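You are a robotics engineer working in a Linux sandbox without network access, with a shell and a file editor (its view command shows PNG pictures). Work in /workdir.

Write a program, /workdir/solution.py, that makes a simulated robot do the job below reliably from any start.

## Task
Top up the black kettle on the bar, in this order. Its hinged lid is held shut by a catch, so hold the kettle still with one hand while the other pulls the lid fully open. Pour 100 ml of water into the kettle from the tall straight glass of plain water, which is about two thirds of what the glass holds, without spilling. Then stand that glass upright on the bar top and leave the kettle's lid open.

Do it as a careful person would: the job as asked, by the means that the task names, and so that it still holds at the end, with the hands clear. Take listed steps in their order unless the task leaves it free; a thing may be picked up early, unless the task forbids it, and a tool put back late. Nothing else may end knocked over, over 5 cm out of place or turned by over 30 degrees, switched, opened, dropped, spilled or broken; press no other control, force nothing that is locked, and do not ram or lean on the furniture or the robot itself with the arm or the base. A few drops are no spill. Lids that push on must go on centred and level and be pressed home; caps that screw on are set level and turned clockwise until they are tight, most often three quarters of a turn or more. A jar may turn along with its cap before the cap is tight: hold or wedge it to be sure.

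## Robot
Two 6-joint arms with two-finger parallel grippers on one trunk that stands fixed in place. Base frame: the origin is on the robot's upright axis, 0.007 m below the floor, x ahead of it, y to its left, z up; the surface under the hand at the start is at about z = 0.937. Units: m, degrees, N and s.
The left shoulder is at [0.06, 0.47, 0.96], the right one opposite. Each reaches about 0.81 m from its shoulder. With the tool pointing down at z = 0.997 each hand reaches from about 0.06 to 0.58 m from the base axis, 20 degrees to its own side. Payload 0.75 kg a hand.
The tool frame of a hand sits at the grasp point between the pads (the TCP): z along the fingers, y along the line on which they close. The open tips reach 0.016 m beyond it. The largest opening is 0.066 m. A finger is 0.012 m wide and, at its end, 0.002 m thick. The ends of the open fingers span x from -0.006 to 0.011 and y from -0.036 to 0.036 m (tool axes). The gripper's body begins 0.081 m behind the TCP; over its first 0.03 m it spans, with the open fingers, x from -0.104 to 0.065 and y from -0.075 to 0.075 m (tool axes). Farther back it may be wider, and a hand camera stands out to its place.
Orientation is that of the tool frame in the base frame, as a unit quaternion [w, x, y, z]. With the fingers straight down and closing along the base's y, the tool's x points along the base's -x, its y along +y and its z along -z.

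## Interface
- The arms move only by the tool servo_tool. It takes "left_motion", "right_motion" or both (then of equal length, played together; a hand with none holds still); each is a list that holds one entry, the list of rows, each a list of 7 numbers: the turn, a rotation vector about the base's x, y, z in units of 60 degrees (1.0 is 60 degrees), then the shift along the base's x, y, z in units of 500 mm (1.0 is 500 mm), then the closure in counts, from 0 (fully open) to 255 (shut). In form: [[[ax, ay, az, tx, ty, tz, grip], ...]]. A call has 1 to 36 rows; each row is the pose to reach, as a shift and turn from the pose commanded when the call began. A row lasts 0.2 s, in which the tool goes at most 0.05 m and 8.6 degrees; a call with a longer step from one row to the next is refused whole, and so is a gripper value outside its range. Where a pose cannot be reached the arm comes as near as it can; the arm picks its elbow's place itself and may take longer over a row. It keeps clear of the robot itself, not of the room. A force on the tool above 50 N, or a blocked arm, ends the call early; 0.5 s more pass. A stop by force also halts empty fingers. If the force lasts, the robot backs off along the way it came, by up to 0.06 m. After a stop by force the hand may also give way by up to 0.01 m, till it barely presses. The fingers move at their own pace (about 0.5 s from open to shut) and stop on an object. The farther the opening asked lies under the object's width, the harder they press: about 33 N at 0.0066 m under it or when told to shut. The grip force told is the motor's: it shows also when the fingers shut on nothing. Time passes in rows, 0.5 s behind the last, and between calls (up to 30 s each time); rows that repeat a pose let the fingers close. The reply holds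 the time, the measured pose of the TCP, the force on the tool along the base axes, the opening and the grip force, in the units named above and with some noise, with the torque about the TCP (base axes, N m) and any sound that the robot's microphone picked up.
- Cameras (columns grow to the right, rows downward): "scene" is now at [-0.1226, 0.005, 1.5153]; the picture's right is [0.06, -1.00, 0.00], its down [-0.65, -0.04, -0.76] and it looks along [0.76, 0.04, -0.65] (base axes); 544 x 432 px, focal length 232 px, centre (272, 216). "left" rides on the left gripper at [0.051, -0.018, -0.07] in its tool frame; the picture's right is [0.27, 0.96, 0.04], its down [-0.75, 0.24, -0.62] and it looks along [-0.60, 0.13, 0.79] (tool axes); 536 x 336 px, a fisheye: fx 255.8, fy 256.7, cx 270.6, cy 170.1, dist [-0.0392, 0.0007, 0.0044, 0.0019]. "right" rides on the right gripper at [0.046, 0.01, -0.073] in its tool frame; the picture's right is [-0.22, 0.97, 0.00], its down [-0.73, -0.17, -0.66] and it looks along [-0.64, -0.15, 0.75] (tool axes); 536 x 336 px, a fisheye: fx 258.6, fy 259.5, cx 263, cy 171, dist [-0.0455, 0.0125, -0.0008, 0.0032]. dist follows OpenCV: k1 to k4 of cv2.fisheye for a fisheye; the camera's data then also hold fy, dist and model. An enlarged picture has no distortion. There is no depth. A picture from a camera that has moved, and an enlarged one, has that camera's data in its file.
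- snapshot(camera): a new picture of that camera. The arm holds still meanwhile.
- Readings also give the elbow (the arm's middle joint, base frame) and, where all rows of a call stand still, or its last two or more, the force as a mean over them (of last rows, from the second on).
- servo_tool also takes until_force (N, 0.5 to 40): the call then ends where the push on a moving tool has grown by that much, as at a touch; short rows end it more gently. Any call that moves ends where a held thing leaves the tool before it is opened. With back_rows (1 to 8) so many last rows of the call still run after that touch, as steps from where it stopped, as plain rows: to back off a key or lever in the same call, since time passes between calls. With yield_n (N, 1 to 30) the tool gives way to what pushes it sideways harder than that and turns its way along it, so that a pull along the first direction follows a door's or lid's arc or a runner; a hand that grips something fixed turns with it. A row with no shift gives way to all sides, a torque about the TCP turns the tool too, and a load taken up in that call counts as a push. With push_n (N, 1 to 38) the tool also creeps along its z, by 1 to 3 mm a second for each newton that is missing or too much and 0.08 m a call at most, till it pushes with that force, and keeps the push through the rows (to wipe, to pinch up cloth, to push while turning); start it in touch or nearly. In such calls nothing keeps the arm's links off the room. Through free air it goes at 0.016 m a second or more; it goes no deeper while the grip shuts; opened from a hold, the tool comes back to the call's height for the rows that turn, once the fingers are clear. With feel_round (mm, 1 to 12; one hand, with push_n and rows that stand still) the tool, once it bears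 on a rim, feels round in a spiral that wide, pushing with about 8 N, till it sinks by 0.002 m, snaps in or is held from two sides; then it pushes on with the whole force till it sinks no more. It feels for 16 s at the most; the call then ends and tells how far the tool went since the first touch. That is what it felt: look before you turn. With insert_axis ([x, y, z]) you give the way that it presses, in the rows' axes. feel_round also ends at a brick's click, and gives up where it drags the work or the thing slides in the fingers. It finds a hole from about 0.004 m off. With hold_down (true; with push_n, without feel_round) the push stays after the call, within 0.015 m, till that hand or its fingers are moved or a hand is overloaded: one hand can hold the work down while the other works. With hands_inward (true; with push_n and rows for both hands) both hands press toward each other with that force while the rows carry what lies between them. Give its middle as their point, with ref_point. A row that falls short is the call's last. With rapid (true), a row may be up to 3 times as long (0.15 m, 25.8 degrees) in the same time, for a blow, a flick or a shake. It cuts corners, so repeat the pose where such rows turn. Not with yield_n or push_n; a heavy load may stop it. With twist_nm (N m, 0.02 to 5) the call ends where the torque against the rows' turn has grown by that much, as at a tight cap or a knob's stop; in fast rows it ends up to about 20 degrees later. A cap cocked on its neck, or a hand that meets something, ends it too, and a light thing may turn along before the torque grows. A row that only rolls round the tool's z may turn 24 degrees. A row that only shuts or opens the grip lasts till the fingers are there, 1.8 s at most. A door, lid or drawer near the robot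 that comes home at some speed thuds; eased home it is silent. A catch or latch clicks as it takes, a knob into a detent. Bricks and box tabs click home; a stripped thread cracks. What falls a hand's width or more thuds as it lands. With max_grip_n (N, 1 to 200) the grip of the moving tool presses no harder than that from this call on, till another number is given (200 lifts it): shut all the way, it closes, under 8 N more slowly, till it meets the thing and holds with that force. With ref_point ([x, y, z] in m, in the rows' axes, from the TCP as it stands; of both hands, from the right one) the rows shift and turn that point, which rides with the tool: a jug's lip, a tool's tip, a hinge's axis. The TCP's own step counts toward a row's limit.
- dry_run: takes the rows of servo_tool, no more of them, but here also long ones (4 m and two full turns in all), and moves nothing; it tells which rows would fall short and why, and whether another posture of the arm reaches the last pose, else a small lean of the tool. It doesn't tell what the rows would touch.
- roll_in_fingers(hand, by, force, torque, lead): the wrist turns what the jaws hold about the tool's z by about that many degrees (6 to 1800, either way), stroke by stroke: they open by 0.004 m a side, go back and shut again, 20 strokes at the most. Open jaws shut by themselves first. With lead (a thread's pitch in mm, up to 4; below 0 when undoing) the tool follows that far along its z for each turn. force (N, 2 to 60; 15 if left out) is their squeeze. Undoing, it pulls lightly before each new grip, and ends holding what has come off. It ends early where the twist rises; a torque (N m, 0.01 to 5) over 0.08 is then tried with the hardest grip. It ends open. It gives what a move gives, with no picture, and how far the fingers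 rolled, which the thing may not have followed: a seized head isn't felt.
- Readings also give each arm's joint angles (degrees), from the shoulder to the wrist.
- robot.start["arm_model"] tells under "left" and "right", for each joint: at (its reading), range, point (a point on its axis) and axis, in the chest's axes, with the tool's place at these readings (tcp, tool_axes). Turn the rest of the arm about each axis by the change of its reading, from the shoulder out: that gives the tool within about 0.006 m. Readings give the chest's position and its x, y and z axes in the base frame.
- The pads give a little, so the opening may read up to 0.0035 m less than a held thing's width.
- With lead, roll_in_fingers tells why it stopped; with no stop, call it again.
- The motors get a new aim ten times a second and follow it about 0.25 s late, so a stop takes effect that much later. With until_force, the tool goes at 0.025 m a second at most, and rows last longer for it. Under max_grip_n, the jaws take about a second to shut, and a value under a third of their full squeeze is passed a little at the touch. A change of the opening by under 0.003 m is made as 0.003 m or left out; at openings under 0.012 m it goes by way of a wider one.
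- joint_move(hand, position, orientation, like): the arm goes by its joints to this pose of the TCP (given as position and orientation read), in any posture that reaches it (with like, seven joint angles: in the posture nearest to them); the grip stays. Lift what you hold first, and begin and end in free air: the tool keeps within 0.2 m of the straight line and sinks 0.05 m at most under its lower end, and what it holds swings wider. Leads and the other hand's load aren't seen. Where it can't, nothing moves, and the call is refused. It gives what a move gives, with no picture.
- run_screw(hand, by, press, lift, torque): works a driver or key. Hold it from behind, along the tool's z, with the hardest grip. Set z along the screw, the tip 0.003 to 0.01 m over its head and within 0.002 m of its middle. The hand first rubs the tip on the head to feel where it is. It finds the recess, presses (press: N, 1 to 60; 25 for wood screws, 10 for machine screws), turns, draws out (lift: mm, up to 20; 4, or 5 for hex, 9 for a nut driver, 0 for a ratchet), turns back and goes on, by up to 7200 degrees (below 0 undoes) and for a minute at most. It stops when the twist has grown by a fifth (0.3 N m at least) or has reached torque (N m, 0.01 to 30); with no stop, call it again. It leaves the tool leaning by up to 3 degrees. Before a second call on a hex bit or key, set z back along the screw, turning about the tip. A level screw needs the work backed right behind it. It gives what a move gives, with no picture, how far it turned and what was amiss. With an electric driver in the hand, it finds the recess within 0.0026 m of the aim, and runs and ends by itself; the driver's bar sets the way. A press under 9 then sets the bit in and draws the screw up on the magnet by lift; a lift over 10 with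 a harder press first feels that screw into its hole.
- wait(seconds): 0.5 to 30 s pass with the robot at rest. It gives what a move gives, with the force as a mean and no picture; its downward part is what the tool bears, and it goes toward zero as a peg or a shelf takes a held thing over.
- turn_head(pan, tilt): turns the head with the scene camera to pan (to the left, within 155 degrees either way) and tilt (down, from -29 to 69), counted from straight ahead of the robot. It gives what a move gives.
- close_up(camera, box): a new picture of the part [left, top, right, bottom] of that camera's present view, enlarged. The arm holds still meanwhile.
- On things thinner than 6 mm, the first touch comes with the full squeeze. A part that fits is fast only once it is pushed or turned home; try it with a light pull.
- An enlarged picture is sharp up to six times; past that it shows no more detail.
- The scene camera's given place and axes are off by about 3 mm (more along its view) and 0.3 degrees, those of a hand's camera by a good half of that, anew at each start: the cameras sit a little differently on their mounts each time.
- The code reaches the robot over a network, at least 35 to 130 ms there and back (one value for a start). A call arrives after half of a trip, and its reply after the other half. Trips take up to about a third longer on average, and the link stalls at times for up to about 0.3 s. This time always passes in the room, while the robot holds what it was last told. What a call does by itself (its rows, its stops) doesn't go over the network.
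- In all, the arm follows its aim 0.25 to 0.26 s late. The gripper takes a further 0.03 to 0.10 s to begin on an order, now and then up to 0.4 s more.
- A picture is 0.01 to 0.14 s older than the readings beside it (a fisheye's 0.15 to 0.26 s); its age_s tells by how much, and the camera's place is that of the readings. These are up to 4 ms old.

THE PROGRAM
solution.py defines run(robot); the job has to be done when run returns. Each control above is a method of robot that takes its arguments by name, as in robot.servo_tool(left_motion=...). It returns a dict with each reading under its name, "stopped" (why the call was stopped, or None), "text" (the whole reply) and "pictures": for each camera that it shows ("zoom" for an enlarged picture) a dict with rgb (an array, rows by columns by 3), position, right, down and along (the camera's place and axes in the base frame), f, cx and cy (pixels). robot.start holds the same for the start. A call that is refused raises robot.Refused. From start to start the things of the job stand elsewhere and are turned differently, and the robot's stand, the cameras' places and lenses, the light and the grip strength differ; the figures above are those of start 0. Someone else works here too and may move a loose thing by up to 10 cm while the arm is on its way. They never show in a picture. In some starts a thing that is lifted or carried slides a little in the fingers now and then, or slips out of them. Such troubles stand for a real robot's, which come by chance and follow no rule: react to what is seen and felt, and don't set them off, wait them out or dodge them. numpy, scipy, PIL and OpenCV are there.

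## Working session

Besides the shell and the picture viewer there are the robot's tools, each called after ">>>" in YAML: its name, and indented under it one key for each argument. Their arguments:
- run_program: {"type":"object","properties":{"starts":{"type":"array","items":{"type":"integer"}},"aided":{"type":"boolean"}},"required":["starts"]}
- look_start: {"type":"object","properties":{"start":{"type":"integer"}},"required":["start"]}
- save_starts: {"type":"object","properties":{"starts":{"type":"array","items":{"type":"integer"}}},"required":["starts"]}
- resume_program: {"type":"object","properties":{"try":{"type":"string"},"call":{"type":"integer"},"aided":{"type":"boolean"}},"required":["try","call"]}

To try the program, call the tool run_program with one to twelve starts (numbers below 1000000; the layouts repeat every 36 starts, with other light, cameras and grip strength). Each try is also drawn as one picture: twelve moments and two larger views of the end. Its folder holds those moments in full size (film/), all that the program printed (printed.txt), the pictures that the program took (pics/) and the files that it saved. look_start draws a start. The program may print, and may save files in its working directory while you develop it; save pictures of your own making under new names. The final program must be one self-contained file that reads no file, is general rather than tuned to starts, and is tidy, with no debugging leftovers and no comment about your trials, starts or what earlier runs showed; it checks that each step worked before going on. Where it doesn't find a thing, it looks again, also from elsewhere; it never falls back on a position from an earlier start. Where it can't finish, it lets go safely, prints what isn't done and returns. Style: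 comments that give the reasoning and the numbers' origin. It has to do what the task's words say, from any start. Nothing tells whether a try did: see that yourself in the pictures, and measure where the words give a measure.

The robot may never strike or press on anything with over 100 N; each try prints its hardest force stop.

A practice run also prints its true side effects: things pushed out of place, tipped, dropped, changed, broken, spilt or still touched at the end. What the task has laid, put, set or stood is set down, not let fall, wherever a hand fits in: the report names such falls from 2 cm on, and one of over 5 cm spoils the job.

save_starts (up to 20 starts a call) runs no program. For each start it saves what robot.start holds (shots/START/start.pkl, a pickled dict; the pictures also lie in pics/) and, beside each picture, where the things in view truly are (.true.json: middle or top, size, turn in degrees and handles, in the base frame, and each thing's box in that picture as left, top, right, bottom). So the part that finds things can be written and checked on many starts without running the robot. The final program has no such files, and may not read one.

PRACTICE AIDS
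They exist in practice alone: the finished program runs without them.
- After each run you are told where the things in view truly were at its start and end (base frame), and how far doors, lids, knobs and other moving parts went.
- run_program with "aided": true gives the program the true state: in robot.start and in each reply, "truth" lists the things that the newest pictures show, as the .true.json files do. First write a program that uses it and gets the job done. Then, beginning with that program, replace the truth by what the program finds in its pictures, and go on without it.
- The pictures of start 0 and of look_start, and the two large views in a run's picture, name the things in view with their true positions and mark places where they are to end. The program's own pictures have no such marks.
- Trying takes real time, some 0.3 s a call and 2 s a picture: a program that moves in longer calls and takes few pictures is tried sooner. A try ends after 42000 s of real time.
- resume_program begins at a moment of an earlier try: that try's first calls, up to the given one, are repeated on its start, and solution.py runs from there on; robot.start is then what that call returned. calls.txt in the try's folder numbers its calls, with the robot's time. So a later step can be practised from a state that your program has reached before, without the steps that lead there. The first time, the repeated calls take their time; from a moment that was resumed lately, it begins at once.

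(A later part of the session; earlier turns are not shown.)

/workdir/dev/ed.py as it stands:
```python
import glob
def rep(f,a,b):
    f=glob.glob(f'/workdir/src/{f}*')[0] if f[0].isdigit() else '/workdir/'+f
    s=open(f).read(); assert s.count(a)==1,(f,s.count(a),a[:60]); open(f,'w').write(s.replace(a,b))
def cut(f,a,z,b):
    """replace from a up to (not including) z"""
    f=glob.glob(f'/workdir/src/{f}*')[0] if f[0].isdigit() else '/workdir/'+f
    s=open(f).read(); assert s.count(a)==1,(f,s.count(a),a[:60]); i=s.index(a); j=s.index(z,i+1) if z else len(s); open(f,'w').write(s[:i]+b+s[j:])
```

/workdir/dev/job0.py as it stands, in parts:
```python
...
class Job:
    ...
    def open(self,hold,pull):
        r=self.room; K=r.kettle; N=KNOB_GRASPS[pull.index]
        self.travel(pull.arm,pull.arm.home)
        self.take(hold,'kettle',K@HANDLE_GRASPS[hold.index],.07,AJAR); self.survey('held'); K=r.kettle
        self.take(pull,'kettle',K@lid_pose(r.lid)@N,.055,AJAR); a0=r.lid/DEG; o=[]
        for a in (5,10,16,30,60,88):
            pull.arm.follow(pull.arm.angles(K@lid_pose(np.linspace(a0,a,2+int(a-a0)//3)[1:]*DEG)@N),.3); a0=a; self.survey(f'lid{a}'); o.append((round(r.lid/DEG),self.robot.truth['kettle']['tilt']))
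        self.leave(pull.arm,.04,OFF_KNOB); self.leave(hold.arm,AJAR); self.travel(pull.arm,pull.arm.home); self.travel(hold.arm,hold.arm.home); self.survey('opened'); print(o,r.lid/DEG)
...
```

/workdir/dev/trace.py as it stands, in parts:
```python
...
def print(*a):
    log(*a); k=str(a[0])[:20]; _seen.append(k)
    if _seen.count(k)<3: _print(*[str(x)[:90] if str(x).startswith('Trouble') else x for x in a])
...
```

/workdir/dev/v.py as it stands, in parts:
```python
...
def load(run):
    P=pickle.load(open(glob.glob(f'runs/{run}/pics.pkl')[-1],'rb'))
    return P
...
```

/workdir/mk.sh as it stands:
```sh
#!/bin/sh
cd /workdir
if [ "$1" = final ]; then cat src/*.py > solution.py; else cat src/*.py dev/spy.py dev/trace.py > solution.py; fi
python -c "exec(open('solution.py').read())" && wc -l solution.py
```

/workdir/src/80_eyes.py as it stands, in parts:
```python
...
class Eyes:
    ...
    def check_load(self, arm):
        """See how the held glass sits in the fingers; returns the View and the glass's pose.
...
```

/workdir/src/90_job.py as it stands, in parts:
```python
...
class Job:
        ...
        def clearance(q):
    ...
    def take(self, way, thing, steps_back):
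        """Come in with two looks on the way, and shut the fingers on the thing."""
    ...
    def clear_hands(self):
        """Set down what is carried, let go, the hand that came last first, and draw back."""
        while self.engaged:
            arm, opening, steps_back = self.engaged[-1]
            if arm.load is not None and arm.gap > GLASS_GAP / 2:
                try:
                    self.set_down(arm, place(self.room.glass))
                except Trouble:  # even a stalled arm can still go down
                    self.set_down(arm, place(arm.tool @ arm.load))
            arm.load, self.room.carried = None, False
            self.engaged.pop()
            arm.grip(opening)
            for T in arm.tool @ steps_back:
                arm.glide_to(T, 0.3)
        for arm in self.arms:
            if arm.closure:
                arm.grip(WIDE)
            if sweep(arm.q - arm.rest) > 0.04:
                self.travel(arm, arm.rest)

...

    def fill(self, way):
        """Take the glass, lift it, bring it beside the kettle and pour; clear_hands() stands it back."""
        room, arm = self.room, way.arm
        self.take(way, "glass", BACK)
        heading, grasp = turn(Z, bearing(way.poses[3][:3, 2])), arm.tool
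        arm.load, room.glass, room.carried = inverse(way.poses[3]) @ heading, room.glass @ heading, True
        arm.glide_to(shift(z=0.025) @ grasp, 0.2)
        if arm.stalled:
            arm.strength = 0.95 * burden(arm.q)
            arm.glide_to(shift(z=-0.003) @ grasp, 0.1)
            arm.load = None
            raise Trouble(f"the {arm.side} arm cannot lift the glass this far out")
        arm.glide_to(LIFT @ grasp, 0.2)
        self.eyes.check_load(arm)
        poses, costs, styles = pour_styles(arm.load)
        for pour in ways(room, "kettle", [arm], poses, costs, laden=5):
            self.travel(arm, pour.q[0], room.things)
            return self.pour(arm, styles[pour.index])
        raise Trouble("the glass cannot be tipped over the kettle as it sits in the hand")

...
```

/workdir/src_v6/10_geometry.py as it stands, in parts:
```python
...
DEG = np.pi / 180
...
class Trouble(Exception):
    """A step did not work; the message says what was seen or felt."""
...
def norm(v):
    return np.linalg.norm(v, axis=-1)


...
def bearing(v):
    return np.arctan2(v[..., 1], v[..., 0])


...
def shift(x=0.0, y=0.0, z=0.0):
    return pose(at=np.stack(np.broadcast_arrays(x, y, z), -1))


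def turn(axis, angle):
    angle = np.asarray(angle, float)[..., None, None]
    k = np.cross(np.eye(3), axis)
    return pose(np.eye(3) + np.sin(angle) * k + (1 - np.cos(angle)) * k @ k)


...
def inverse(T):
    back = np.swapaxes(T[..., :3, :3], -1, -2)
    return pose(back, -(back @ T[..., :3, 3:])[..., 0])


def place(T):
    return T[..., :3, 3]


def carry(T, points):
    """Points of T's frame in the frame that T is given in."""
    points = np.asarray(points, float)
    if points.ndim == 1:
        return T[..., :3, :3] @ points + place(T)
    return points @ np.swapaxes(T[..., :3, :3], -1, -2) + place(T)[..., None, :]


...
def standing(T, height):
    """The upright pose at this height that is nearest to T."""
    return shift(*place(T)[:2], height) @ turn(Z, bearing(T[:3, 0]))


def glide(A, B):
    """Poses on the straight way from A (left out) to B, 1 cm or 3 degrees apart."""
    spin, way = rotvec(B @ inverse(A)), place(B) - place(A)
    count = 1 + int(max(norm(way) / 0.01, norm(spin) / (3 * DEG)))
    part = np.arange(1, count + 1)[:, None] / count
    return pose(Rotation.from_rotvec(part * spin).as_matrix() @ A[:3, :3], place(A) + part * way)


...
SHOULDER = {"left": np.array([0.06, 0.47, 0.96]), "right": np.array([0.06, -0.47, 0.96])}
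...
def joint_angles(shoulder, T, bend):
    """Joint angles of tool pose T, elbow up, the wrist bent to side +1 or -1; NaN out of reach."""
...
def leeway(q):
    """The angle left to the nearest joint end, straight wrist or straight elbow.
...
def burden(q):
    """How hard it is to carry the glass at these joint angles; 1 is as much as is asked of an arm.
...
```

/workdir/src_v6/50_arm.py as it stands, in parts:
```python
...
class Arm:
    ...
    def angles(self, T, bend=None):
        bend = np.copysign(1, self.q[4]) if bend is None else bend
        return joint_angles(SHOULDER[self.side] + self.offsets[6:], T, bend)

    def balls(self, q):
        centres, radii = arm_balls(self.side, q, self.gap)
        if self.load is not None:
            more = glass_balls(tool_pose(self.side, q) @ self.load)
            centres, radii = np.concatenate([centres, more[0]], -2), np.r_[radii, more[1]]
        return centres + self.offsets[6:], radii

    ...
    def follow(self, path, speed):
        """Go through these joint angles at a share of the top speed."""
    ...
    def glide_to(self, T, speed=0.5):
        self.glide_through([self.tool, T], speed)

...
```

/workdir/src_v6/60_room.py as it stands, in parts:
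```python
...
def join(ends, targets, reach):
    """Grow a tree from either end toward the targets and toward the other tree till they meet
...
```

>>> resume_program:
  try: "064_start202"
  call: 191
  aided: true

```text
start 202: the program ran to its end; ended at 448 s after 1 calls; force stops 0; side effects: highball tipped; spilled 147 ml or g; highball was dropped, not set down; something was spilt; picture: runs/067_start202/film.png
truly, at the start (base frame, m): kettle middle [0.519, -0.524, 1.026], turned 93.0 degrees; kettle lid middle [0.52, -0.552, 1.127], turned to -0.0 degrees (shut 0.0, open 82.0); tall glass middle [0.706, -0.3, 1.003], turned 133.0 degrees; bar top top [0.642, -0.464, 0.928], turned -95.0 degrees; kettle switch middle [0.614, -0.495, 0.95], turned to -0.0 degrees (shut 0.0, open 14.0)
truly, at the end (base frame, m): kettle middle [0.512, -0.503, 1.026], turned 93.0 degrees; kettle lid middle [0.51, -0.482, 1.184], turned to 81.9 degrees (shut 0.0, open 82.0); tall glass middle [0.696, -0.284, 0.959], turned 104.0 degrees; bar top top [0.642, -0.464, 0.928], turned -95.0 degrees; kettle switch middle [0.607, -0.474, 0.95], turned to 0.0 degrees (shut 0.0, open 14.0); mixing glass middle [0.84, -0.382, 1.003], turned -36.0 degrees; footed glass middle [0.835, -0.157, 0.986], turned -131.0 degrees; top left bar cupboard drawer middle [0.543, -0.154, 0.776], slid to 0.0 (shut 0.0, open 0.455); bar spoon middle [0.837, -0.624, 0.936], turned -155.0 degrees; atomiser cap middle [0.955, 0.003, 1.04], turned -95.0 degrees; lemon peel middle [0.969, -0.069, 0.945]; atomiser button middle [0.955, 0.003, 1.041], slid to -0.0 (shut 0.0, open 0.004); small white dish middle [0.97, -0.077, 0.938], turned -95.0 degrees
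truly, parts that move: kettle lid turns from 0 (shut) to 82 (open) degrees: -0 at the start, -0 to 81.9 on the way, 81.9 at the end; kettle switch turns from 0 (shut) to 14 (open) degrees: -0 at the start, -0 to -0 on the way, 0 at the end; top left bar cupboard drawer slides from 0 (shut) to 455 (open) mm: 0 at the start, 0 to 0 on the way, 0 at the end; atomiser button slides from 0 (shut) to 4 (open) mm: -0 at the start, -0 to -0 on the way, -0 at the end
time: 448.0
left_position: [0.2134, 0.4722, 1.162]
left_orientation: [-0.003, -0.007, 1.0, -0.002]
left_contact_force: [0.1, -2.6, -0.8]
left_mean force: [-0.13, -2.05, -0.64]
left_ft_torque: [0.1, 0.
[0.6261, -0.2806, 1.1299] [[-0.19, -0.34, 0.92], [-0.17, 0.94, 0.31], [-0.97, -0.1, -0.23]] 0.0658 [18.5, 10.0, 0.0, 93.3, -5.2, 0.3, -0.5] [-0.9, 0.6, 0.2]
[([0.696, -0.284, 0.959], 89)]
```

```bash
cd /workdir; ./mk.sh final; cat > dev/a25.py <<'E'
import glob,pickle,sys,re
exec(''.join(open(f).read() for f in sorted(glob.glob('/workdir/src/*.py'))))
D=[]
for pat in sys.argv[1:]:
  for f in sorted(glob.glob(f'runs/{pat}/pics.pkl')):
    P=[p for p in pickle.load(open(f,'rb')) if p['tag']=='gauge']
    k=[i for i,p in enumerate(P) if 'level' in p]
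    if not k: continue
    a,b=P[k[0]-1],P[k[0]]; side=a['side']; i=int(side=='right'); A,B=a['tools'][i],b['tools'][i]; z0=a['room']['bar'][2,3]
    D.append((f[5:-9],side,A,B,a['guess'],b['guess'],a['room']))
    hs=np.arange(0,.121,.02); s=''
    for bend in(1,-1):
        q=joint_angles(SHOULDER[side],shift(z=hs)@A,bend)
        if bend==1: s+=f" q5 {np.round(q[::2,4]/DEG).astype(int)} q4 {np.round(q[::3,3]/DEG).astype(int)} b {burden(q).max():.2f}"
    qb=joint_angles(SHOULDER[side],B,1)
    print(f[14:-9],side[0],f"foot {b['guess'][2,3]-z0:.2f} d {norm((place(B)-place(A))[:2]):.2f}",s,np.round(qb[3:5]/DEG).astype(int))
pickle.dump(D,open('dev/carry.pkl','wb'))
E
python dev/a25.py '03[7-9]_*' '04[0-2]_*' '053_*'
```

```text
1883 solution.py
0 l foot 0.13 d 0.05  q5 [57 59 62 65] q4 [-76 -70 -64] b 1.07 [-60  58]
12 l foot 0.13 d 0.05  q5 [32 32 33 35] q4 [98 81 66] b 0.86 [61 22]
2 l foot 0.13 d 0.14  q5 [28 29 32 37] q4 [82 64 50] b 0.97 [-46  29]
30 l foot 0.13 d 0.16  q5 [33 33 34 37] q4 [96 79 64] b 0.85 [-37  22]
111 l foot 0.13 d 0.25  q5 [22 22 23 26] q4 [104  79  56] b 0.86 [-45  34]
112 l foot 0.13 d 0.37  q5 [27 27 28 31] q4 [-98 -79 -60] b 0.94 [65 42]
114 l foot 0.13 d 0.04  q5 [27 28 31 36] q4 [-83 -65 -50] b 0.98 [-26  20]
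116 l foot 0.13 d 0.09  q5 [23 22 23 26] q4 [105  81  59] b 0.90 [-52  30]
118 l foot 0.13 d 0.31  q5 [25 23 23 25] q4 [112  89  66] b 0.87 [-57  28]
119 l foot 0.13 d 0.12  q5 [26 27 30 35] q4 [84 65 50] b 0.95 [-43  33]
121 l foot 0.13 d 0.23  q5 [59 60 62 64] q4 [-80 -74 -69] b 0.90 [-58  24]
115 l foot 0.13 d 0.10  q5 [27 27 29 32] q4 [95 75 57] b 0.88 [-32  26]
122 l foot 0.13 d 0.06  q5 [25 26 30 35] q4 [-81 -62 -46] b 1.00 [-35  22]
124 l foot 0.14 d 0.15  q5 [22 23 26 31] q4 [-87 -64 -46] b 0.96 [-56  56]
125 l foot 0.13 d 0.11  q5 [41 41 42 44] q4 [94 81 69] b 0.85 [-54  35]
127 l foot 0.13 d 0.31  q5 [28 24 23 26] q4 [122  93  65] b 0.84 [-60  54]
129 l foot 0.13 d 0.22  q5 [33 32 33 35] q4 [102  84  67] b 0.84 [-56  53]
133 l foot 0.13 d 0.28  q5 [23 22 24 27] q4 [-103  -78  -56] b 0.87 [30 20]
114 l foot 0.13 d 0.06  q5 [26 27 30 34] q4 [-86 -67 -51] b 0.96 [-34  22]
124 l foot 0.13 d 0.39  q5 [23 24 27 31] q4 [87 65 48] b 0.95 [34 24]
127 l foot 0.13 d 0.32  q5 [27 23 23 25] q4 [124  94  65] b 0.84 [-58  58]
2 l foot 0.13 d 0.37  q5 [22 21 22 25] q4 [105  80  57] b 0.94 [-78  32]
134 l foot 0.13 d 0.38  q5 [23 20 19 21] q4 [125  95  63] b 0.84 [-57  49]
135 l foot 0.13 d 0.14  q5 [41 40 41 43] q4 [98 85 73] b 0.84 [-52  46]
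136 l foot 0.13 d 0.22  q5 [20 21 24 29] q4 [86 62 44] b 0.99 [-54  47]
137 l foot 0.13 d 0.12  q5 [41 42 44 47] q4 [85 74 64] b 0.91 [-21  18]
139 l foot 0.13 d 0.24  q5 [26 27 29 33] q4 [88 68 52] b 0.95 [-46  25]
140 l foot 0.13 d 0.16  q5 [32 31 31 33] q4 [105  86  69] b 0.84 [-56  51]
142 l foot 0.13 d 0.53  q5 [52 52 53 55] q4 [88 81 73] b 0.92 [62 39]
140 l foot 0.13 d 0.44  q5 [59 60 61 63] q4 [84 78 72] b 0.86 [41 27]
149 l foot 0.13 d 0.20  q5 [43 42 43 45] q4 [96 84 72] b 0.84 [-15  18]
153 l foot 0.13 d 0.15  q5 [22 23 27 31] q4 [85 63 45] b 0.94 [-43  33]
159 l foot 0.13 d 0.37  q5 [56 57 58 60] q4 [84 77 71] b 0.86 [53 39]
162 l foot 0.13 d 0.19  q5 [24 25 28 33] q4 [85 65 48] b 0.99 [-45  30]
166 r foot 0.13 d 0.09  q5 [73 75 77 79] q4 [76 74 71] b 0.87 [65 88]
168 r foot 0.13 d 0.16  q5 [25 25 27 30] q4 [-95 -74 -55] b 0.89 [56 40]
147 l foot 0.13 d 0.32  q5 [23 22 23 26] q4 [106  80  57] b 0.86 [-32  24]
151 l foot 0.14 d 0.07  q5 [67 68 71 74] q4 [-75 -72 -68] b 1.02 [-32  22]
163 l foot 0.13 d 0.31  q5 [28 24 23 25] q4 [123  94  65] b 0.84 [-61  41]
170 l foot 0.13 d 0.39  q5 [22 19 18 21] q4 [125  94  61] b 0.84 [-59  49]
```

```bash
cd /workdir && python - <<'E'
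exec(open('dev/ed.py').read())
cut('90','''    def fill(self, way):''','''        poses, costs, styles = pour_styles''','''    def lift(self, arm):
        """Raise the glass straight toward the 14 cm from which it is poured, as far as the arm
        can bear it. It stays upright, so if it slips it lands on its foot."""
        grasp = arm.tool
        arm.glide_to(shift(z=0.025) @ grasp, 0.2)
        if arm.stalled:
            arm.strength = 0.95 * burden(arm.q)
            arm.glide_to(shift(z=-0.003) @ grasp, 0.1)
            arm.load = None
            raise Trouble(f"the {arm.side} arm cannot lift the glass this far out")
        arm.glide_to(LIFT @ grasp, 0.2)
        self.eyes.check_load(arm)
        for height in (0.075, 0.11, 0.14):
            q = arm.angles(glide(arm.tool, shift(z=height) @ grasp))
            if (leeway(q).min() < 4 * DEG or burden(q).max() > arm.strength + 0.01
                    or self.room.clearance(arm.balls(q)).min() < 0.012):
                break
            arm.follow(q, 0.3)
            self.eyes.check_load(arm)

    def fill(self, way):
        """Take the glass, lift it, bring it beside the kettle and pour; clear_hands() stands it back."""
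        room, arm = self.room, way.arm
        self.take(way, "glass", BACK)
        heading = turn(Z, bearing(way.poses[3][:3, 2]))
        arm.load, room.glass, room.carried = inverse(way.poses[3]) @ heading, room.glass @ heading, True
        self.lift(arm)
''')
rep('90','''            if arm.load is not None and arm.gap > GLASS_GAP / 2:
                try:
''','''            if arm.load is not None and arm.gap < GLASS_GAP / 2:  # it has slipped out, so it is below
                self.room.glass = standing(arm.tool @ arm.load, self.room.glass[2, 3])
            elif arm.load is not None:
                try:
''')
E
./mk.sh
```

```text
2032 solution.py
```

>>> run_program:
  starts: [202,201,168,200]
  aided: true

```text
start 202: the program ran to its end; ended at 892 s after 287 calls; force stops 0; side effects: highball tipped; spilled 148 ml or g; highball was dropped, not set down; something was spilt; picture: runs/068_start202/film.png
truly, at the start (base frame, m): kettle middle [0.519, -0.524, 1.026], turned 93.0 degrees; kettle lid middle [0.52, -0.552, 1.127], turned to -0.0 degrees (shut 0.0, open 82.0); tall glass middle [0.706, -0.3, 1.003], turned 133.0 degrees; bar top top [0.642, -0.464, 0.928], turned -95.0 degrees; kettle switch middle [0.614, -0.495, 0.95], turned to -0.0 degrees (shut 0.0, open 14.0)
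truly, at the end (base frame, m): kettle middle [0.514, -0.5, 1.026], turned 94.0 degrees; kettle lid middle [0.512, -0.478, 1.184], turned to 81.9 degrees (shut 0.0, open 82.0); tall glass middle [0.732, -0.323, 0.959], turned 91.0 degrees; bar top top [0.642, -0.464, 0.928], turned -95.0 degrees
truly, parts that move: kettle lid turns from 0 (shut) to 82 (open) degrees: -0 at the start, -0 to 82 on the way, 81.9 at the end; kettle switch turns from 0 (shut) to 14 (open) degrees: -0 at the start, -0 to -0 on the way, 0 at the end; top left bar cupboard drawer slides from 0 (shut) to 455 (open) mm: 0 at the start, 0 to 0 on the way, 0 at the end; second left bar cupboard drawer slides from 0 (shut) to 455 (open) mm: 0 at the start, 0 to 0 on the way, 0 at the end; right bar cupboard drawer slides from 0 (shut) to 455 (open) mm: 0 at the start, 0 to 0 on the way, 0 at the end; atomiser button slides from 0 (shut) to 4 (open) mm: -0 at the start, -0 to -0 on the way, -0 at the end
Trouble: stopped in row 4 (right hand): the held thing left the tool; the commanded pose i
Trouble: the glass is not to be seen
Trouble: the glass is not to be seen
Trouble: the hands cannot bring the kettle to where it is needed
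Trouble: the hands cannot bring the kettle to where it is needed
Not done: 0 ml are poured, not 100.
r30 O r-23 Gr Pr [] scene [72.5 45.5]

start 201: the program ran to its end; ended at 492 s after 238 calls; force stops 0; side effects: highball was dropped, not set down; picture: runs/068_start201/film.png
truly, at the start (base frame, m): kettle middle [0.421, -0.021, 1.035], turned -106.0 degrees; kettle lid middle [0.429, 0.006, 1.136], turned to -0.0 degrees (shut 0.0, open 82.0); tall glass middle [0.514, 0.281, 1.012], turned 73.0 degrees; top left bar cupboard drawer middle [0.514, 0.357, 0.784], slid to 0.0 (shut 0.0, open 0.455)
truly, at the end (base frame, m): kettle middle [0.419, -0.02, 1.035], turned -105.0 degrees; kettle lid middle [0.414, -0.041, 1.193], turned to 81.9 degrees (shut 0.0, open 82.0); tall glass middle [0.53, 0.28, 1.012], turned 56.0 degrees; bar top top [0.649, 0.061, 0.937], turned -88.0 degrees
truly, parts that move: kettle lid turns from 0 (shut) to 82 (open) degrees: -0 at the start, -0 to 82 on the way, 81.9 at the end; top left bar cupboard drawer slides from 0 (shut) to 455 (open) mm: 0 at the start, 0 to 0 on the way, 0 at the end; kettle switch turns from 0 (shut) to 14 (open) degrees: -0 at the start, -0 to -0 on the way, 0 at the end; right bar cupboard drawer slides from 0 (shut) to 455 (open) mm: 0 at the start, 0 to 0 on the way, 0 at the end; light switch rocker turns from -7 (shut) to 7 (open) degrees: 7 at the start, 7 to 7 on the way, 7 at the end; second left bar cupboard drawer slides from 0 (shut) to 455 (open) mm: 0 at the start, 0 to 0 on the way, 0 at the end
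Trouble: stopped in row 5 (left hand): the held thing left the tool; the commanded pose is
Done: about 97 ml poured.
r-15 O Pl Pl r17 [73.1 51.8 34.4] scene [73.4 36.2]

start 168: the program ran to its end; ended at 2101 s after 1187 calls; force stops 0; side effects: none; picture: runs/068_start168/film.png
truly, at the start (base frame, m): kettle middle [0.436, -0.07, 1.033], turned 174.0 degrees; kettle lid middle [0.464, -0.073, 1.134], turned to -0.0 degrees (shut 0.0, open 82.0); tall glass middle [0.59, -0.056, 1.01], turned 146.0 degrees; right bar cupboard drawer middle [0.531, -0.4, 0.782], slid to 0.0 (shut 0.0, open 0.455)
truly, at the end (base frame, m): kettle middle [0.436, -0.061, 1.033], turned 170.0 degrees; kettle lid middle [0.464, -0.066, 1.134], turned to -0.0 degrees (shut 0.0, open 82.0); tall glass middle [0.59, -0.056, 1.01], turned 146.0 degrees
truly, parts that move: kettle lid turns from 0 (shut) to 82 (open) degrees: -0 at the start, -0 to 0.2 on the way, -0 at the end; right bar cupboard drawer slides from 0 (shut) to 455 (open) mm: 0 at the start, 0 to 0 on the way, 0 at the end; kettle switch turns from 0 (shut) to 14 (open) degrees: -0 at the start, -0 to -0 on the way, 0 at the end; top left bar cupboard drawer slides from 0 (shut) to 455 (open) mm: 0 at the start, 0 to 0 on the way, 0 at the end; gift box lid turns from 0 (shut) to 170 (open) degrees: -0 at the start, -0 to -0 on the way, -0 at the end
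Trouble: the lid's catch does not give
Trouble: the lid's catch does not give
Not done: the lid is not open; 0 ml are poured, not 100.
O O O O O O O O O O O O O O [] scene [69.5]

start 200: the program ran to its end; ended at 1385 s after 614 calls; force stops 0; side effects: none; picture: runs/068_start200/film.png
truly, at the start (base frame, m): kettle middle [0.475, 0.007, 1.023], turned 40.0 degrees; kettle lid middle [0.453, -0.01, 1.124], turned to -0.0 degrees (shut 0.0, open 82.0); tall glass middle [0.611, 0.198, 1.0], turned -82.0 degrees; light switch rocker middle [0.479, -0.701, 1.288], turned to 7.0 degrees (shut -7.0, open 7.0)
truly, at the end (base frame, m): kettle middle [0.471, 0.006, 1.023], turned 38.0 degrees; kettle lid middle [0.488, 0.019, 1.181], turned to 81.9 degrees (shut 0.0, open 82.0); tall glass middle [0.646, 0.165, 1.0], turned -59.0 degrees; bar top top [0.681, 0.044, 0.925], turned -95.0 degrees; light switch rocker middle [0.479, -0.701, 1.288], turned to 7.0 degrees (shut -7.0, open 7.0)
truly, parts that move: kettle lid turns from 0 (shut) to 82 (open) degrees: -0 at the start, -0 to 82 on the way, 81.9 at the end; light switch rocker turns from -7 (shut) to 7 (open) degrees: 7 at the start, 7 to 7 on the way, 7 at the end; top left bar cupboard drawer slides from 0 (shut) to 455 (open) mm: 0 at the start, 0 to 0 on the way, 0 at the end; kettle switch turns from 0 (shut) to 14 (open) degrees: -0 at the start, -0 to -0 on the way, 0 at the end; right bar cupboard drawer slides from 0 (shut) to 455 (open) mm: 0 at the start, 0 to 0 on the way, 0 at the end; second left bar cupboard drawer slides from 0 (shut) to 455 (open) mm: 0 at the start, 0 to 0 on the way, 0 at the end; gift box lid turns from 0 (shut) to 170 (open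) degrees: -0 at the start, -0 to -0 on the way, -0 at the end; atomiser button slides from 0 (shut) to 4 (open) mm: -0 at the start, -0 to -0 on the way, -0 at the end
Trouble: the left fingers shut to 0 mm at the kettle
Trouble: the kettle is not seen where it was
Trouble: the kettle is not seen where it was
Done: about 103 ml poured.
l75 l76 l76 l76 l76 l76 l76 l76 l76 l76 O l-79 l52 O l-68 l-32 Pl l29 [75.8 55.1 33.5] scene [73.1 33.5]
```

```bash
cd /workdir; for r in 202 201; do grep -B16 -m1 "^Trouble: stopped" runs/068_start$r/log.txt | sed 's/\[0\.[0-9., ]*\] [0-9-]* slip/slip/' | cut -c1-130; done; python dev/v.py 2>&1 | tail -1; cat dev/v.py
```

```text
  #177 r t414.6 [0.589 -0.293 1.023] F [-15 -9 0] gap 0.0661 0.3  
check glass no look
P58 aim glass [0.69, 0.69] 118 True right [-0.3 0.1 -0.1 1.7 -0.7 1.3] [-9.4 0.0 1.6] [-6 1 3] level 72.5
  #180 r t417.4 [0.589 -0.293 1.023] F [-15 -8 0] gap 0.0661 0.2  
  #181 r t418.4 [0.597 -0.296 1.021] F [-15 -8 0] gap 0.0661 0.0  
  #182 r t419.4 [0.598 -0.297 1.019] F [-15 -9 -1] gap 0.0661 0.0  
  #183 r t421.4 [0.657 -0.325 0.997] F [-18 -7 1] gap 0.0661 0.1  
  #184 r t422.6 [0.659 -0.324 0.997] F [-15 -6 0] gap 0.0542 26.2  
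  #185 r t425.2 [0.659 -0.323 1.021] F [-0 0 -15] gap 0.0542 26.2  
  #186 r t426.2 [0.658 -0.323 1.037] F [-0 -1 -15] gap 0.0542 25.7  
P59 gauge slip [0.6 -0.5 -0.0] [0.0 -0.9 -0.0] tilt 1.2/1 [-5 1 2] burden 0.91
  #189 r t430.9 [0.658 -0.325 1.070] F [3 0 -14] gap 0.0542 26.3  
P60 gauge slip [0.6 -0.4 -0.0] [0.2 0.4 -0.0] tilt 1.5/1 [-5 1 2] burden 0.91
  #192 r t435.5 [0.658 -0.325 1.105] F [2 2 -12] gap 0.0542 25.6  
P61 gauge slip [-0.1 -0.0 -0.0] [0.1 -0.3 0.0] tilt 1.3/1 [-5 2 1] burden 0.90
  #195 r t441.2 [0.655 -0.328 1.150] F [2 0 2] gap 0.0 19.1 stopped in row 4 (right hand): the held thing left the tool; the comma
Trouble: stopped in row 4 (right hand): the held thing left the tool; the commanded pose is now the measured one
P32 check [0.67] 249 [4 2 1 1] lid 82/82.0 tilt 0 sh1.00 d0
P33 check glass [0.79] 174 [1 0 4] level 73.4 sh0.89 d0
P34 aim glass [0.67, 0.66] 92 True left [0.4 0.1 -0.1 0.5 1.2 -2.6] [4.5 -2.9 5.1] [-4 3 4] level 73.4
  #107 l t226.7 [0.451 0.289 1.028] F [-12 8 -0] gap 0.0659 0.1  
P35 check glass [0.79] 164 [-4 3 4] level 73.4 sh0.77 d5
P36 aim glass [0.67, 0.67] 107 True left [0.4 0.1 -0.1 0.4 1.3 -2.6] [4.2 -2.9 5.3] [-2 3 4] level 73.4
  #111 l t229.8 [0.452 0.289 1.028] F [-12 8 -0] gap 0.0659 0.2  
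  #112 l t230.8 [0.463 0.289 1.025] F [-12 8 -0] gap 0.0659 0.0  
  #113 l t232.8 [0.529 0.288 1.002] F [-14 7 1] gap 0.0659 0.1  
  #114 l t233.9 [0.529 0.287 1.002] F [-10 4 3] gap 0.0548 32.6  
  #115 l t236.3 [0.529 0.287 1.027] F [-2 -0 -16] gap 0.0548 32.9  
  #116 l t237.7 [0.529 0.286 1.042] F [0 -1 -15] gap 0.0548 33.5  
P37 gauge slip [0.4 1.4 -0.0] [0.3 -0.2 -0.0] tilt 0.7/1 [-1 3 5] burden 0.84
  #119 l t242.0 [0.528 0.286 1.077] F [-0 -2 -15] gap 0.054 29.4  
P38 gauge slip [-5.3 0.1 -0.0] [-0.2 -2.1 -0.0] tilt 2.1/3 [-1 3 7] burden 0.84
  #122 l t247.6 [0.527 0.288 1.122] F [1 0 1] gap 0.0 24.9 stopped in row 5 (left hand): the held thing left the tool; the command
Trouble: stopped in row 5 (left hand): the held thing left the tool; the commanded pose is now the measured one
IndexError: list index out of range
"""v.py run idx... : draw logged pictures"""
import pickle,glob,sys,time
for f in sorted(glob.glob('src/*.py')): exec(open(f).read())
exec('def draw('+open('dev/common.py').read().split('def draw(')[1])
np.set_printoptions(linewidth=200,suppress=True,precision=1,legacy='1.25')
def load(run):
    P=pickle.load(open(glob.glob(f'runs/{run}/pics.pkl')[-1],'rb'))
    return P
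class _A:
    def __init__(s,b): s.b=b; s.q=0
    def balls(s,q): return s.b
def mk(p):
    pic=dict(p['pic']); pic['rgb']=cv2.imdecode(pic['rgb'],1); r=Room(); vars(r).update(p['room'])
    e=Eyes.__new__(Eyes); e.room=r; e.arms=[_A(b) for b in p['balls']]; th='glass' if 'glass' in p['tag'] or p['tag']=='gauge' else 'kettle'
    if pic.get('model')=='fisheye':
        i=int(np.argmin([norm(place(t)-pic['position']) for t in p['tools']])); c=e.cover(th,e.arms[i]); tool,gap=p['tools'][i],p['gaps'][i]
        def un(points,eye):
            steps=np.minimum(np.arange(0.02,0.125,0.004)[:,None],norm(points-eye)); rays=carry(inverse(tool),eye+steps[...,None]*unit(points-eye))
            return (to_fingers(rays,gap).min(0)>0.003)&(c(points,eye) if p['tag']!='gauge' else True)
    else: un=e.cover(th)
    return View(pic,un),(held_glass_shape if p['tag']=='gauge' else e.shape(th)),r
if __name__=='__main__':
    P=load(sys.argv[1]); ims=[]
    for i in sys.argv[2:]:
        p=P[int(i)]; v,sh,r=mk(p); T=p['fit'][0]; im=draw(v,sh,T,1)
        if p.get('level'): draw(v,level_shape(p['level'],T[2,:3]),T,1,im=im,col=(255,255,0))
        ims.append(im)
    sheet(ims,min(len(ims),2 if len(ims)==4 else 3))
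```

```bash
cd /workdir; grep "OPEN" runs/068_start168/log.txt runs/042_start168/log.txt | cut -c6- | sed 's/_start168.log.txt//' | uniq -c | head; grep -B8 -A34 -m1 "CATCH 6" runs/068_start168/log.txt | grep -v TRUTH | cut -c1-110; grep "CATCH" runs/042_start168/log.txt | tr '\n' ';'; ls runs/068_start168/pics | grep -v json | sed -n 14,42p | tr '\n' ' '
```

```text
      1 068:OPEN left (180,12,z0.08) 1.04 (282,22,z0.23) 0.88
      3 068:OPEN left (180,12,z0.08) 1.04 (264,22,z0.23) 0.89
      5 068:OPEN left (180,12,z0.08) 1.04 (276,16,z0.23) 0.88
      1 068:OPEN left (180,12,z0.08) 1.04 (282,16,z0.23) 0.87
      1 068:OPEN left (180,12,z0.08) 1.04 (276,16,z0.23) 0.88
      3 068:OPEN left (180,12,z0.08) 1.04 (282,16,z0.23) 0.87
      1 042:OPEN left (180,12,z0.08) 1.04 (282,22,z0.23) 0.88
P19 check [0.67] 193 [-0 1 -4 1] lid 0/-0.0 tilt 0 sh0.80 d0
P20 aim kettle [0.68, 0.68, 0.53, 0.68, 0.68, 0.66, 0.66] 124 True right [0.2 -0.1 -0.0 2.4 -1.4 -3.2] [-2.5 -
  #42 r t101.0 [0.485 -0.131 1.169] F [-24 -10 -12] gap 0.0459 0.0  
  #43 r t102.0 [0.486 -0.120 1.165] F [-23 -10 -10] gap 0.0459 0.0  
  #44 r t103.8 [0.481 -0.079 1.148] F [-24 -13 -10] gap 0.0459 0.1  
  #45 r t105.5 [0.480 -0.078 1.149] F [-24 -12 -3] gap 0.0224 33.3  
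  #46 l t106.9 [0.375 -0.050 1.005] F [8 -10 9] gap 0.0156 33.0  
  #47 r t108.3 [0.480 -0.079 1.148] F [-6 0 -12] gap 0.0224 32.7  
CATCH 6 0 14 0 0.1
  #48 l t109.7 [0.375 -0.050 1.006] F [8 -5 10] gap 0.0156 33.2  
  #49 r t111.1 [0.480 -0.079 1.148] F [-16 -1 -19] gap 0.0224 32.8  
CATCH 9 0 25 0 0.1
  #51 l t112.6 [0.375 -0.050 1.006] F [11 -12 11] gap 0.0156 32.9  
  #52 r t114.0 [0.480 -0.079 1.149] F [-22 -3 -25] gap 0.0224 33.1  
CATCH 12 0 34 0 0.1
  #54 l t115.6 [0.375 -0.050 1.006] F [11 -2 10] gap 0.0156 32.9  
  #55 r t117.0 [0.480 -0.079 1.149] F [24 16 1] gap 0.0224 33.0  
CATCH 15 0 29 0 0.1
  #57 l t118.5 [0.375 -0.050 1.006] F [14 -7 13] gap 0.0156 33.2  
  #58 r t119.9 [0.480 -0.078 1.149] F [18 15 0] gap 0.0224 32.7  
CATCH 18 0 23 0 0.1
  #60 l t121.4 [0.375 -0.050 1.006] F [19 -19 15] gap 0.0156 33.2  
  #61 r t122.8 [0.479 -0.078 1.149] F [20 17 1] gap 0.0224 32.3  
CATCH 21 1 26 0 0.1
  #63 l t124.3 [0.375 -0.050 1.006] F [19 -7 14] gap 0.0156 33.0  
  #64 r t125.8 [0.479 -0.078 1.150] F [12 15 -2] gap 0.0221 31.2  
CATCH 24 1 20 0 0.0
  #66 l t127.3 [0.375 -0.050 1.006] F [22 -11 15] gap 0.0156 32.8  
  #67 r t128.7 [0.478 -0.078 1.151] F [15 19 0] gap 0.0221 31.5  
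CATCH 27 2 24 0 0.0
  #69 l t130.2 [0.375 -0.050 1.006] F [22 -12 14] gap 0.0156 32.7  
  #70 r t131.6 [0.478 -0.078 1.151] F [15 18 1] gap 0.0218 30.6  
CATCH 30 2 23 0 0.1
  #72 l t133.1 [0.375 -0.050 1.006] F [22 -11 14] gap 0.0156 33.8  
  #73 r t134.5 [0.478 -0.078 1.152] F [13 19 -0] gap 0.0218 29.7  
CATCH 6 -1 15 0 0.1;CATCH 9 0 11 0 0.1;CATCH 12 0 14 0 0.1;CATCH 15 7 31 0 11.1;026_zoom.png 029_zoom.png 031_left.png 034_zoom.png 036_left.png 044_zoom.png 046_zoom.png 048_right.png 051_zoom.png 053_right.png 064_zoom.png 068_zoom.png 071_zoom.png 075_zoom.png 078_zoom.png 082_zoom.png 085_zoom.png 088_zoom.png 092_zoom.png 095_zoom.png 099_zoom.png 1001_zoom.png 1005_zoom.png 1007_zoom.png 1009_left.png 1011_zoom.png 1013_left.png 1019_zoom.png 1021_zoom.png 
```

```bash
cd /workdir && grep "LEAD\|SLID\|OPEN\|Trouble\|FILL\|rec kettle" runs/068_start200/log.txt | sed 's/P[0-9]* rec kettle/   /' | cut -c1-80
```

```text
    [0.64] 200 True [3 -5 3 -1] lid 0/-0.0 tilt 0
LEAD kettle left (260,-0,z0.13) 0.48 [-22 -1 0 75]
Trouble: the left fingers shut to 0 mm at the kettle
    [0.63] 194 True [3 -5 3 -1] lid 0/-0.0 tilt 0
SLID err [5 -19 -0 -76]
LEAD kettle left (250,12,z0.08) 0.86 [-20 -0 0 76]
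    [0.64] 201 True [4 -5 2 -1] lid 0/-0.0 tilt 0
Trouble: the kettle is not seen where it was
    [0.63] 196 True [4 -5 2 -1] lid 0/-0.0 tilt 0
SLID err [5 -20 -1 -76]
LEAD kettle left (250,12,z0.08) 0.86 [-21 0 1 76]
    [0.65] 207 True [4 -5 1 -1] lid 0/-0.0 tilt 0
Trouble: the kettle is not seen where it was
    [0.64] 201 True [4 -5 1 -1] lid 0/-0.0 tilt 0
SLID err [5 -21 -2 -76]
LEAD kettle left (250,12,z0.08) 0.86 [-21 0 2 76]
    [0.63] 192 True [5 -5 1 -1] lid 0/-0.0 tilt 0
Trouble: the kettle is not seen where it was
    [0.64] 201 True [4 -5 1 -1] lid 0/-0.0 tilt 0
SLID err [5 -21 -2 -76]
LEAD kettle left (250,12,z0.08) 0.86 [-21 0 2 76]
    [0.65] 203 True [5 -5 1 -1] lid 0/-0.0 tilt 0
Trouble: the kettle is not seen where it was
    [0.63] 195 True [4 -5 1 -1] lid 0/-0.0 tilt 0
SLID err [5 -21 -2 -76]
LEAD kettle left (250,12,z0.08) 0.86 [-21 0 2 76]
    [0.64] 198 True [5 -5 1 -1] lid 0/-0.0 tilt 0
Trouble: the kettle is not seen where it was
    [0.64] 200 True [5 -5 1 -1] lid 0/-0.0 tilt 0
SLID err [5 -21 -2 -76]
LEAD kettle left (250,12,z0.08) 0.86 [-21 0 2 76]
    [0.64] 203 True [5 -5 1 -1] lid 0/-0.0 tilt 0
Trouble: the kettle is not seen where it was
    [0.64] 200 True [5 -5 1 -1] lid 0/-0.0 tilt 0
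SLID err [5 -21 -2 -76]
LEAD kettle left (250,12,z0.08) 0.86 [-21 1 2 76]
    [0.66] 213 True [5 -5 1 -1] lid 0/-0.0 tilt 0
Trouble: the kettle is not seen where it was
    [0.64] 199 True [5 -5 1 -1] lid 0/-0.0 tilt 0
SLID err [5 -21 -2 -76]
LEAD kettle left (250,-0,z0.10) 0.72 [-22 1 2 76]
    [0.65] 204 True [5 -5 1 -1] lid 0/-0.0 tilt 0
Trouble: the kettle is not seen where it was
    [0.64] 202 True [5 -5 1 -1] lid 0/-0.0 tilt 0
SLID err [5 -21 -2 -76]
LEAD kettle left (250,-0,z0.10) 0.72 [-22 1 2 76]
    [0.67] 251 True [6 -5 1 0] lid 0/-0.0 tilt 0
SLID err [43 -90 -2 18]
OPEN left (180,12,z0.08) 1.04 (258,16,z0.23) 0.62
    [0.61] 225 True [6 -5 2 -1] lid 82/81.9 tilt 0
LEAD kettle left (230,12,z0.08) 0.95 [-5 46 1 -79]
    [0.68] 231 True [4 -5 2 -1] lid 0/2.9 tilt 0
SLID err [-7 -12 -1 8]
LEAD kettle left (220,-0,z0.10) 0.83 [-42 24 1 52]
    [0.58] 200 True [5 -5 2 -0] lid 0/2.9 tilt 0
SLID err [-1 5 -1 -5]
OPEN left (180,12,z0.08) 1.04 (246,16,z0.23) 0.73
    [0.61] 221 True [5 -5 2 -1] lid 82/81.9 tilt 0
LEAD kettle left (250,12,z0.08) 0.86 [12 -26 1 -68]
    [0.67] 234 True [4 -5 2 0] lid 82/81.9 tilt 0
SLID err [6 2 -1 2]
LEAD kettle left (270,12,z0.08) 0.68 [-40 15 1 -32]
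    [0.65] 181 True [4 -5 1 1] lid 82/81.9 tilt 0
SLID err [-16 -11 -2 1]
FILL left (350,18,z0.06) 0.59
    [0.64] 194 True [4 -5 0 1] lid 82/81.9 tilt 0
LEAD kettle left (270,12,z0.08) 0.68 [52 14 3 29]
    [0.67] 233 True [5 -5 0 -0] lid 82/81.9 tilt 0
SLID err [-2 1 -3 -1]
```

```bash
cd /workdir && grep "aim kettle\|check \[\|check no" runs/068_start200/log.txt | head -24 | cut -c1-150; grep "aim kettle" runs/068_start200/log.txt | sed -n 18,26p | cut -c1-150; python dev/v.py 068_start200 $(grep "aim kettle" runs/068_start200/log.txt | head -4 | sed 's/P\([0-9]*\).*/\1/')
```

```text
P5 check [0.66] 210 [3 -4 3 -1] lid 0/-0.0 tilt 0 sh1.00 d0
P7 check [0.66] 206 [3 -5 3 -1] lid 0/-0.0 tilt 0 sh1.00 d0
P8 aim kettle [0.5, 0.52, 0.44, 0.51, 0.51, 0.52, 0.52] 37 True left [0.8 0.0 0.1 -0.1 -0.9 -1.2] [-1.3 3.5 -1.1] 
P9 check [0.66] 209 [3 -5 3 -1] lid 0/-0.0 tilt 0 sh1.00 d0
P10 aim kettle [0.51, 0.52, 0.45, 0.51, 0.51, 0.51, 0.5] 44 True left [0.2 0.1 0.2 -0.8 -0.8 -1.0] [-6.7 1.5 -3.7] 
P16 check [0.64] 202 [3 -5 3 -1] lid 0/-0.0 tilt 0 sh1.00 d0
P18 check [0.65] 208 [3 -5 3 -1] lid 0/-0.0 tilt 0 sh1.00 d0
P19 aim kettle [0.35, 0.35, 0.34, 0.36, 0.34, 0.33, 0.33] 20 False left [0.2 0.1 0.2 -0.8 -0.8 -1.0] [-6.7 1.5 -3.7] 
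P25 check [0.64] 201 [4 -5 2 -1] lid 0/-0.0 tilt 0 sh1.00 d0
P27 check [0.64] 202 [4 -5 2 -1] lid 0/-0.0 tilt 0 sh1.00 d0
P28 aim kettle [0.34, 0.35, 0.34, 0.34, 0.36, 0.36, 0.33] 20 False left [0.2 0.1 0.2 -0.8 -0.8 -1.0] [-6.7 1.5 -3.7] 
P34 check [0.66] 209 [4 -5 1 -1] lid 0/-0.0 tilt 0 sh1.00 d0
P36 check [0.65] 206 [4 -5 1 -1] lid 0/-0.0 tilt 0 sh1.00 d0
P37 aim kettle [0.35, 0.34, 0.35, 0.36, 0.35, 0.34, 0.34] 20 False left [0.2 0.1 0.2 -0.8 -0.8 -1.0] [-6.7 1.5 -3.7] 
P43 check [0.66] 210 [4 -5 1 -1] lid 0/-0.0 tilt 0 sh1.00 d0
P45 check [0.65] 209 [4 -5 1 -1] lid 0/-0.0 tilt 0 sh1.00 d0
P46 aim kettle [0.35, 0.35, 0.33, 0.35, 0.34, 0.31, 0.33] 19 False left [0.2 0.1 0.2 -0.8 -0.8 -1.0] [-6.7 1.5 -3.7] 
P52 check [0.65] 204 [4 -5 1 -1] lid 0/-0.0 tilt 0 sh1.00 d0
P54 check [0.65] 210 [4 -5 1 -1] lid 0/-0.0 tilt 0 sh1.00 d0
P55 aim kettle [0.36, 0.36, 0.27, 0.36, 0.36, 0.41, 0.41] 37 False left [0.2 0.1 0.2 -0.8 -0.8 -1.0] [-6.7 1.5 -3.7] 
P61 check [0.65] 206 [5 -5 1 -1] lid 0/-0.0 tilt 0 sh1.00 d0
P63 check [0.66] 213 [4 -5 1 -1] lid 0/-0.0 tilt 0 sh1.00 d0
P64 aim kettle [0.35, 0.36, 0.35, 0.37, 0.35, 0.32, 0.32] 21 False left [0.2 0.1 0.2 -0.8 -0.8 -1.0] [-6.7 1.5 -3.7] 
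P70 check [0.65] 204 [5 -5 1 -1] lid 0/-0.0 tilt 0 sh1.00 d0
P121 aim kettle [0.8, 0.8, 0.68, 0.8, 0.8, 0.8, 0.63] 161 True left [1.3 0.2 0.3 -7.1 3.6 -1.7] [17.6 12.5 13.6] 
P134 aim kettle [0.78, 0.8, 0.76, 0.8, 0.81, 0.8, 0.78] 114 True left [1.2 -0.1 0.4 -6.9 3.5 -1.1] [16.0 10.5 11.5] 
P136 aim kettle [0.77, 0.77, 0.68, 0.76, 0.77, 0.77, 0.72] 121 True left [1.2 -0.1 0.3 -6.8 3.5 -0.9] [15.5 8.8 11.2] 
P146 aim kettle [0.74, 0.74, 0.66, 0.71, 0.73, 0.73, 0.69] 133 True left [1.4 0.0 0.4 -6.8 2.4 -1.0] [20.1 9.8 7.3] 
P148 aim kettle [0.69, 0.7, 0.67, 0.66, 0.71, 0.68, 0.69] 145 True left [1.5 0.0 0.4 -6.8 2.4 -1.0] [20.1 7.8 8.4] 
P152 aim kettle [0.71, 0.71, 0.67, 0.72, 0.73, 0.7, 0.65] 103 True right [0.6 -0.0 -0.1 -4.1 0.5 -1.6] [1.1 2.0 0.2] 
P153 aim kettle [0.61, 0.61, 0.56, 0.62, 0.61, 0.6, 0.52] 85 True right [0.6 -0.1 -0.1 -4.2 0.4 -1.5] [1.4 2.8 0.8] 
P160 aim kettle [0.82, 0.83, 0.76, 0.83, 0.83, 0.83, 0.71] 137 True left [1.4 0.1 0.2 -6.7 2.5 -1.3] [18.2 7.2 7.0] 
P162 aim kettle [0.86, 0.86, 0.68, 0.86, 0.87, 0.79, 0.73] 139 True left [1.4 0.1 0.2 -6.7 2.5 -1.3] [18.7 6.5 7.0] 
```

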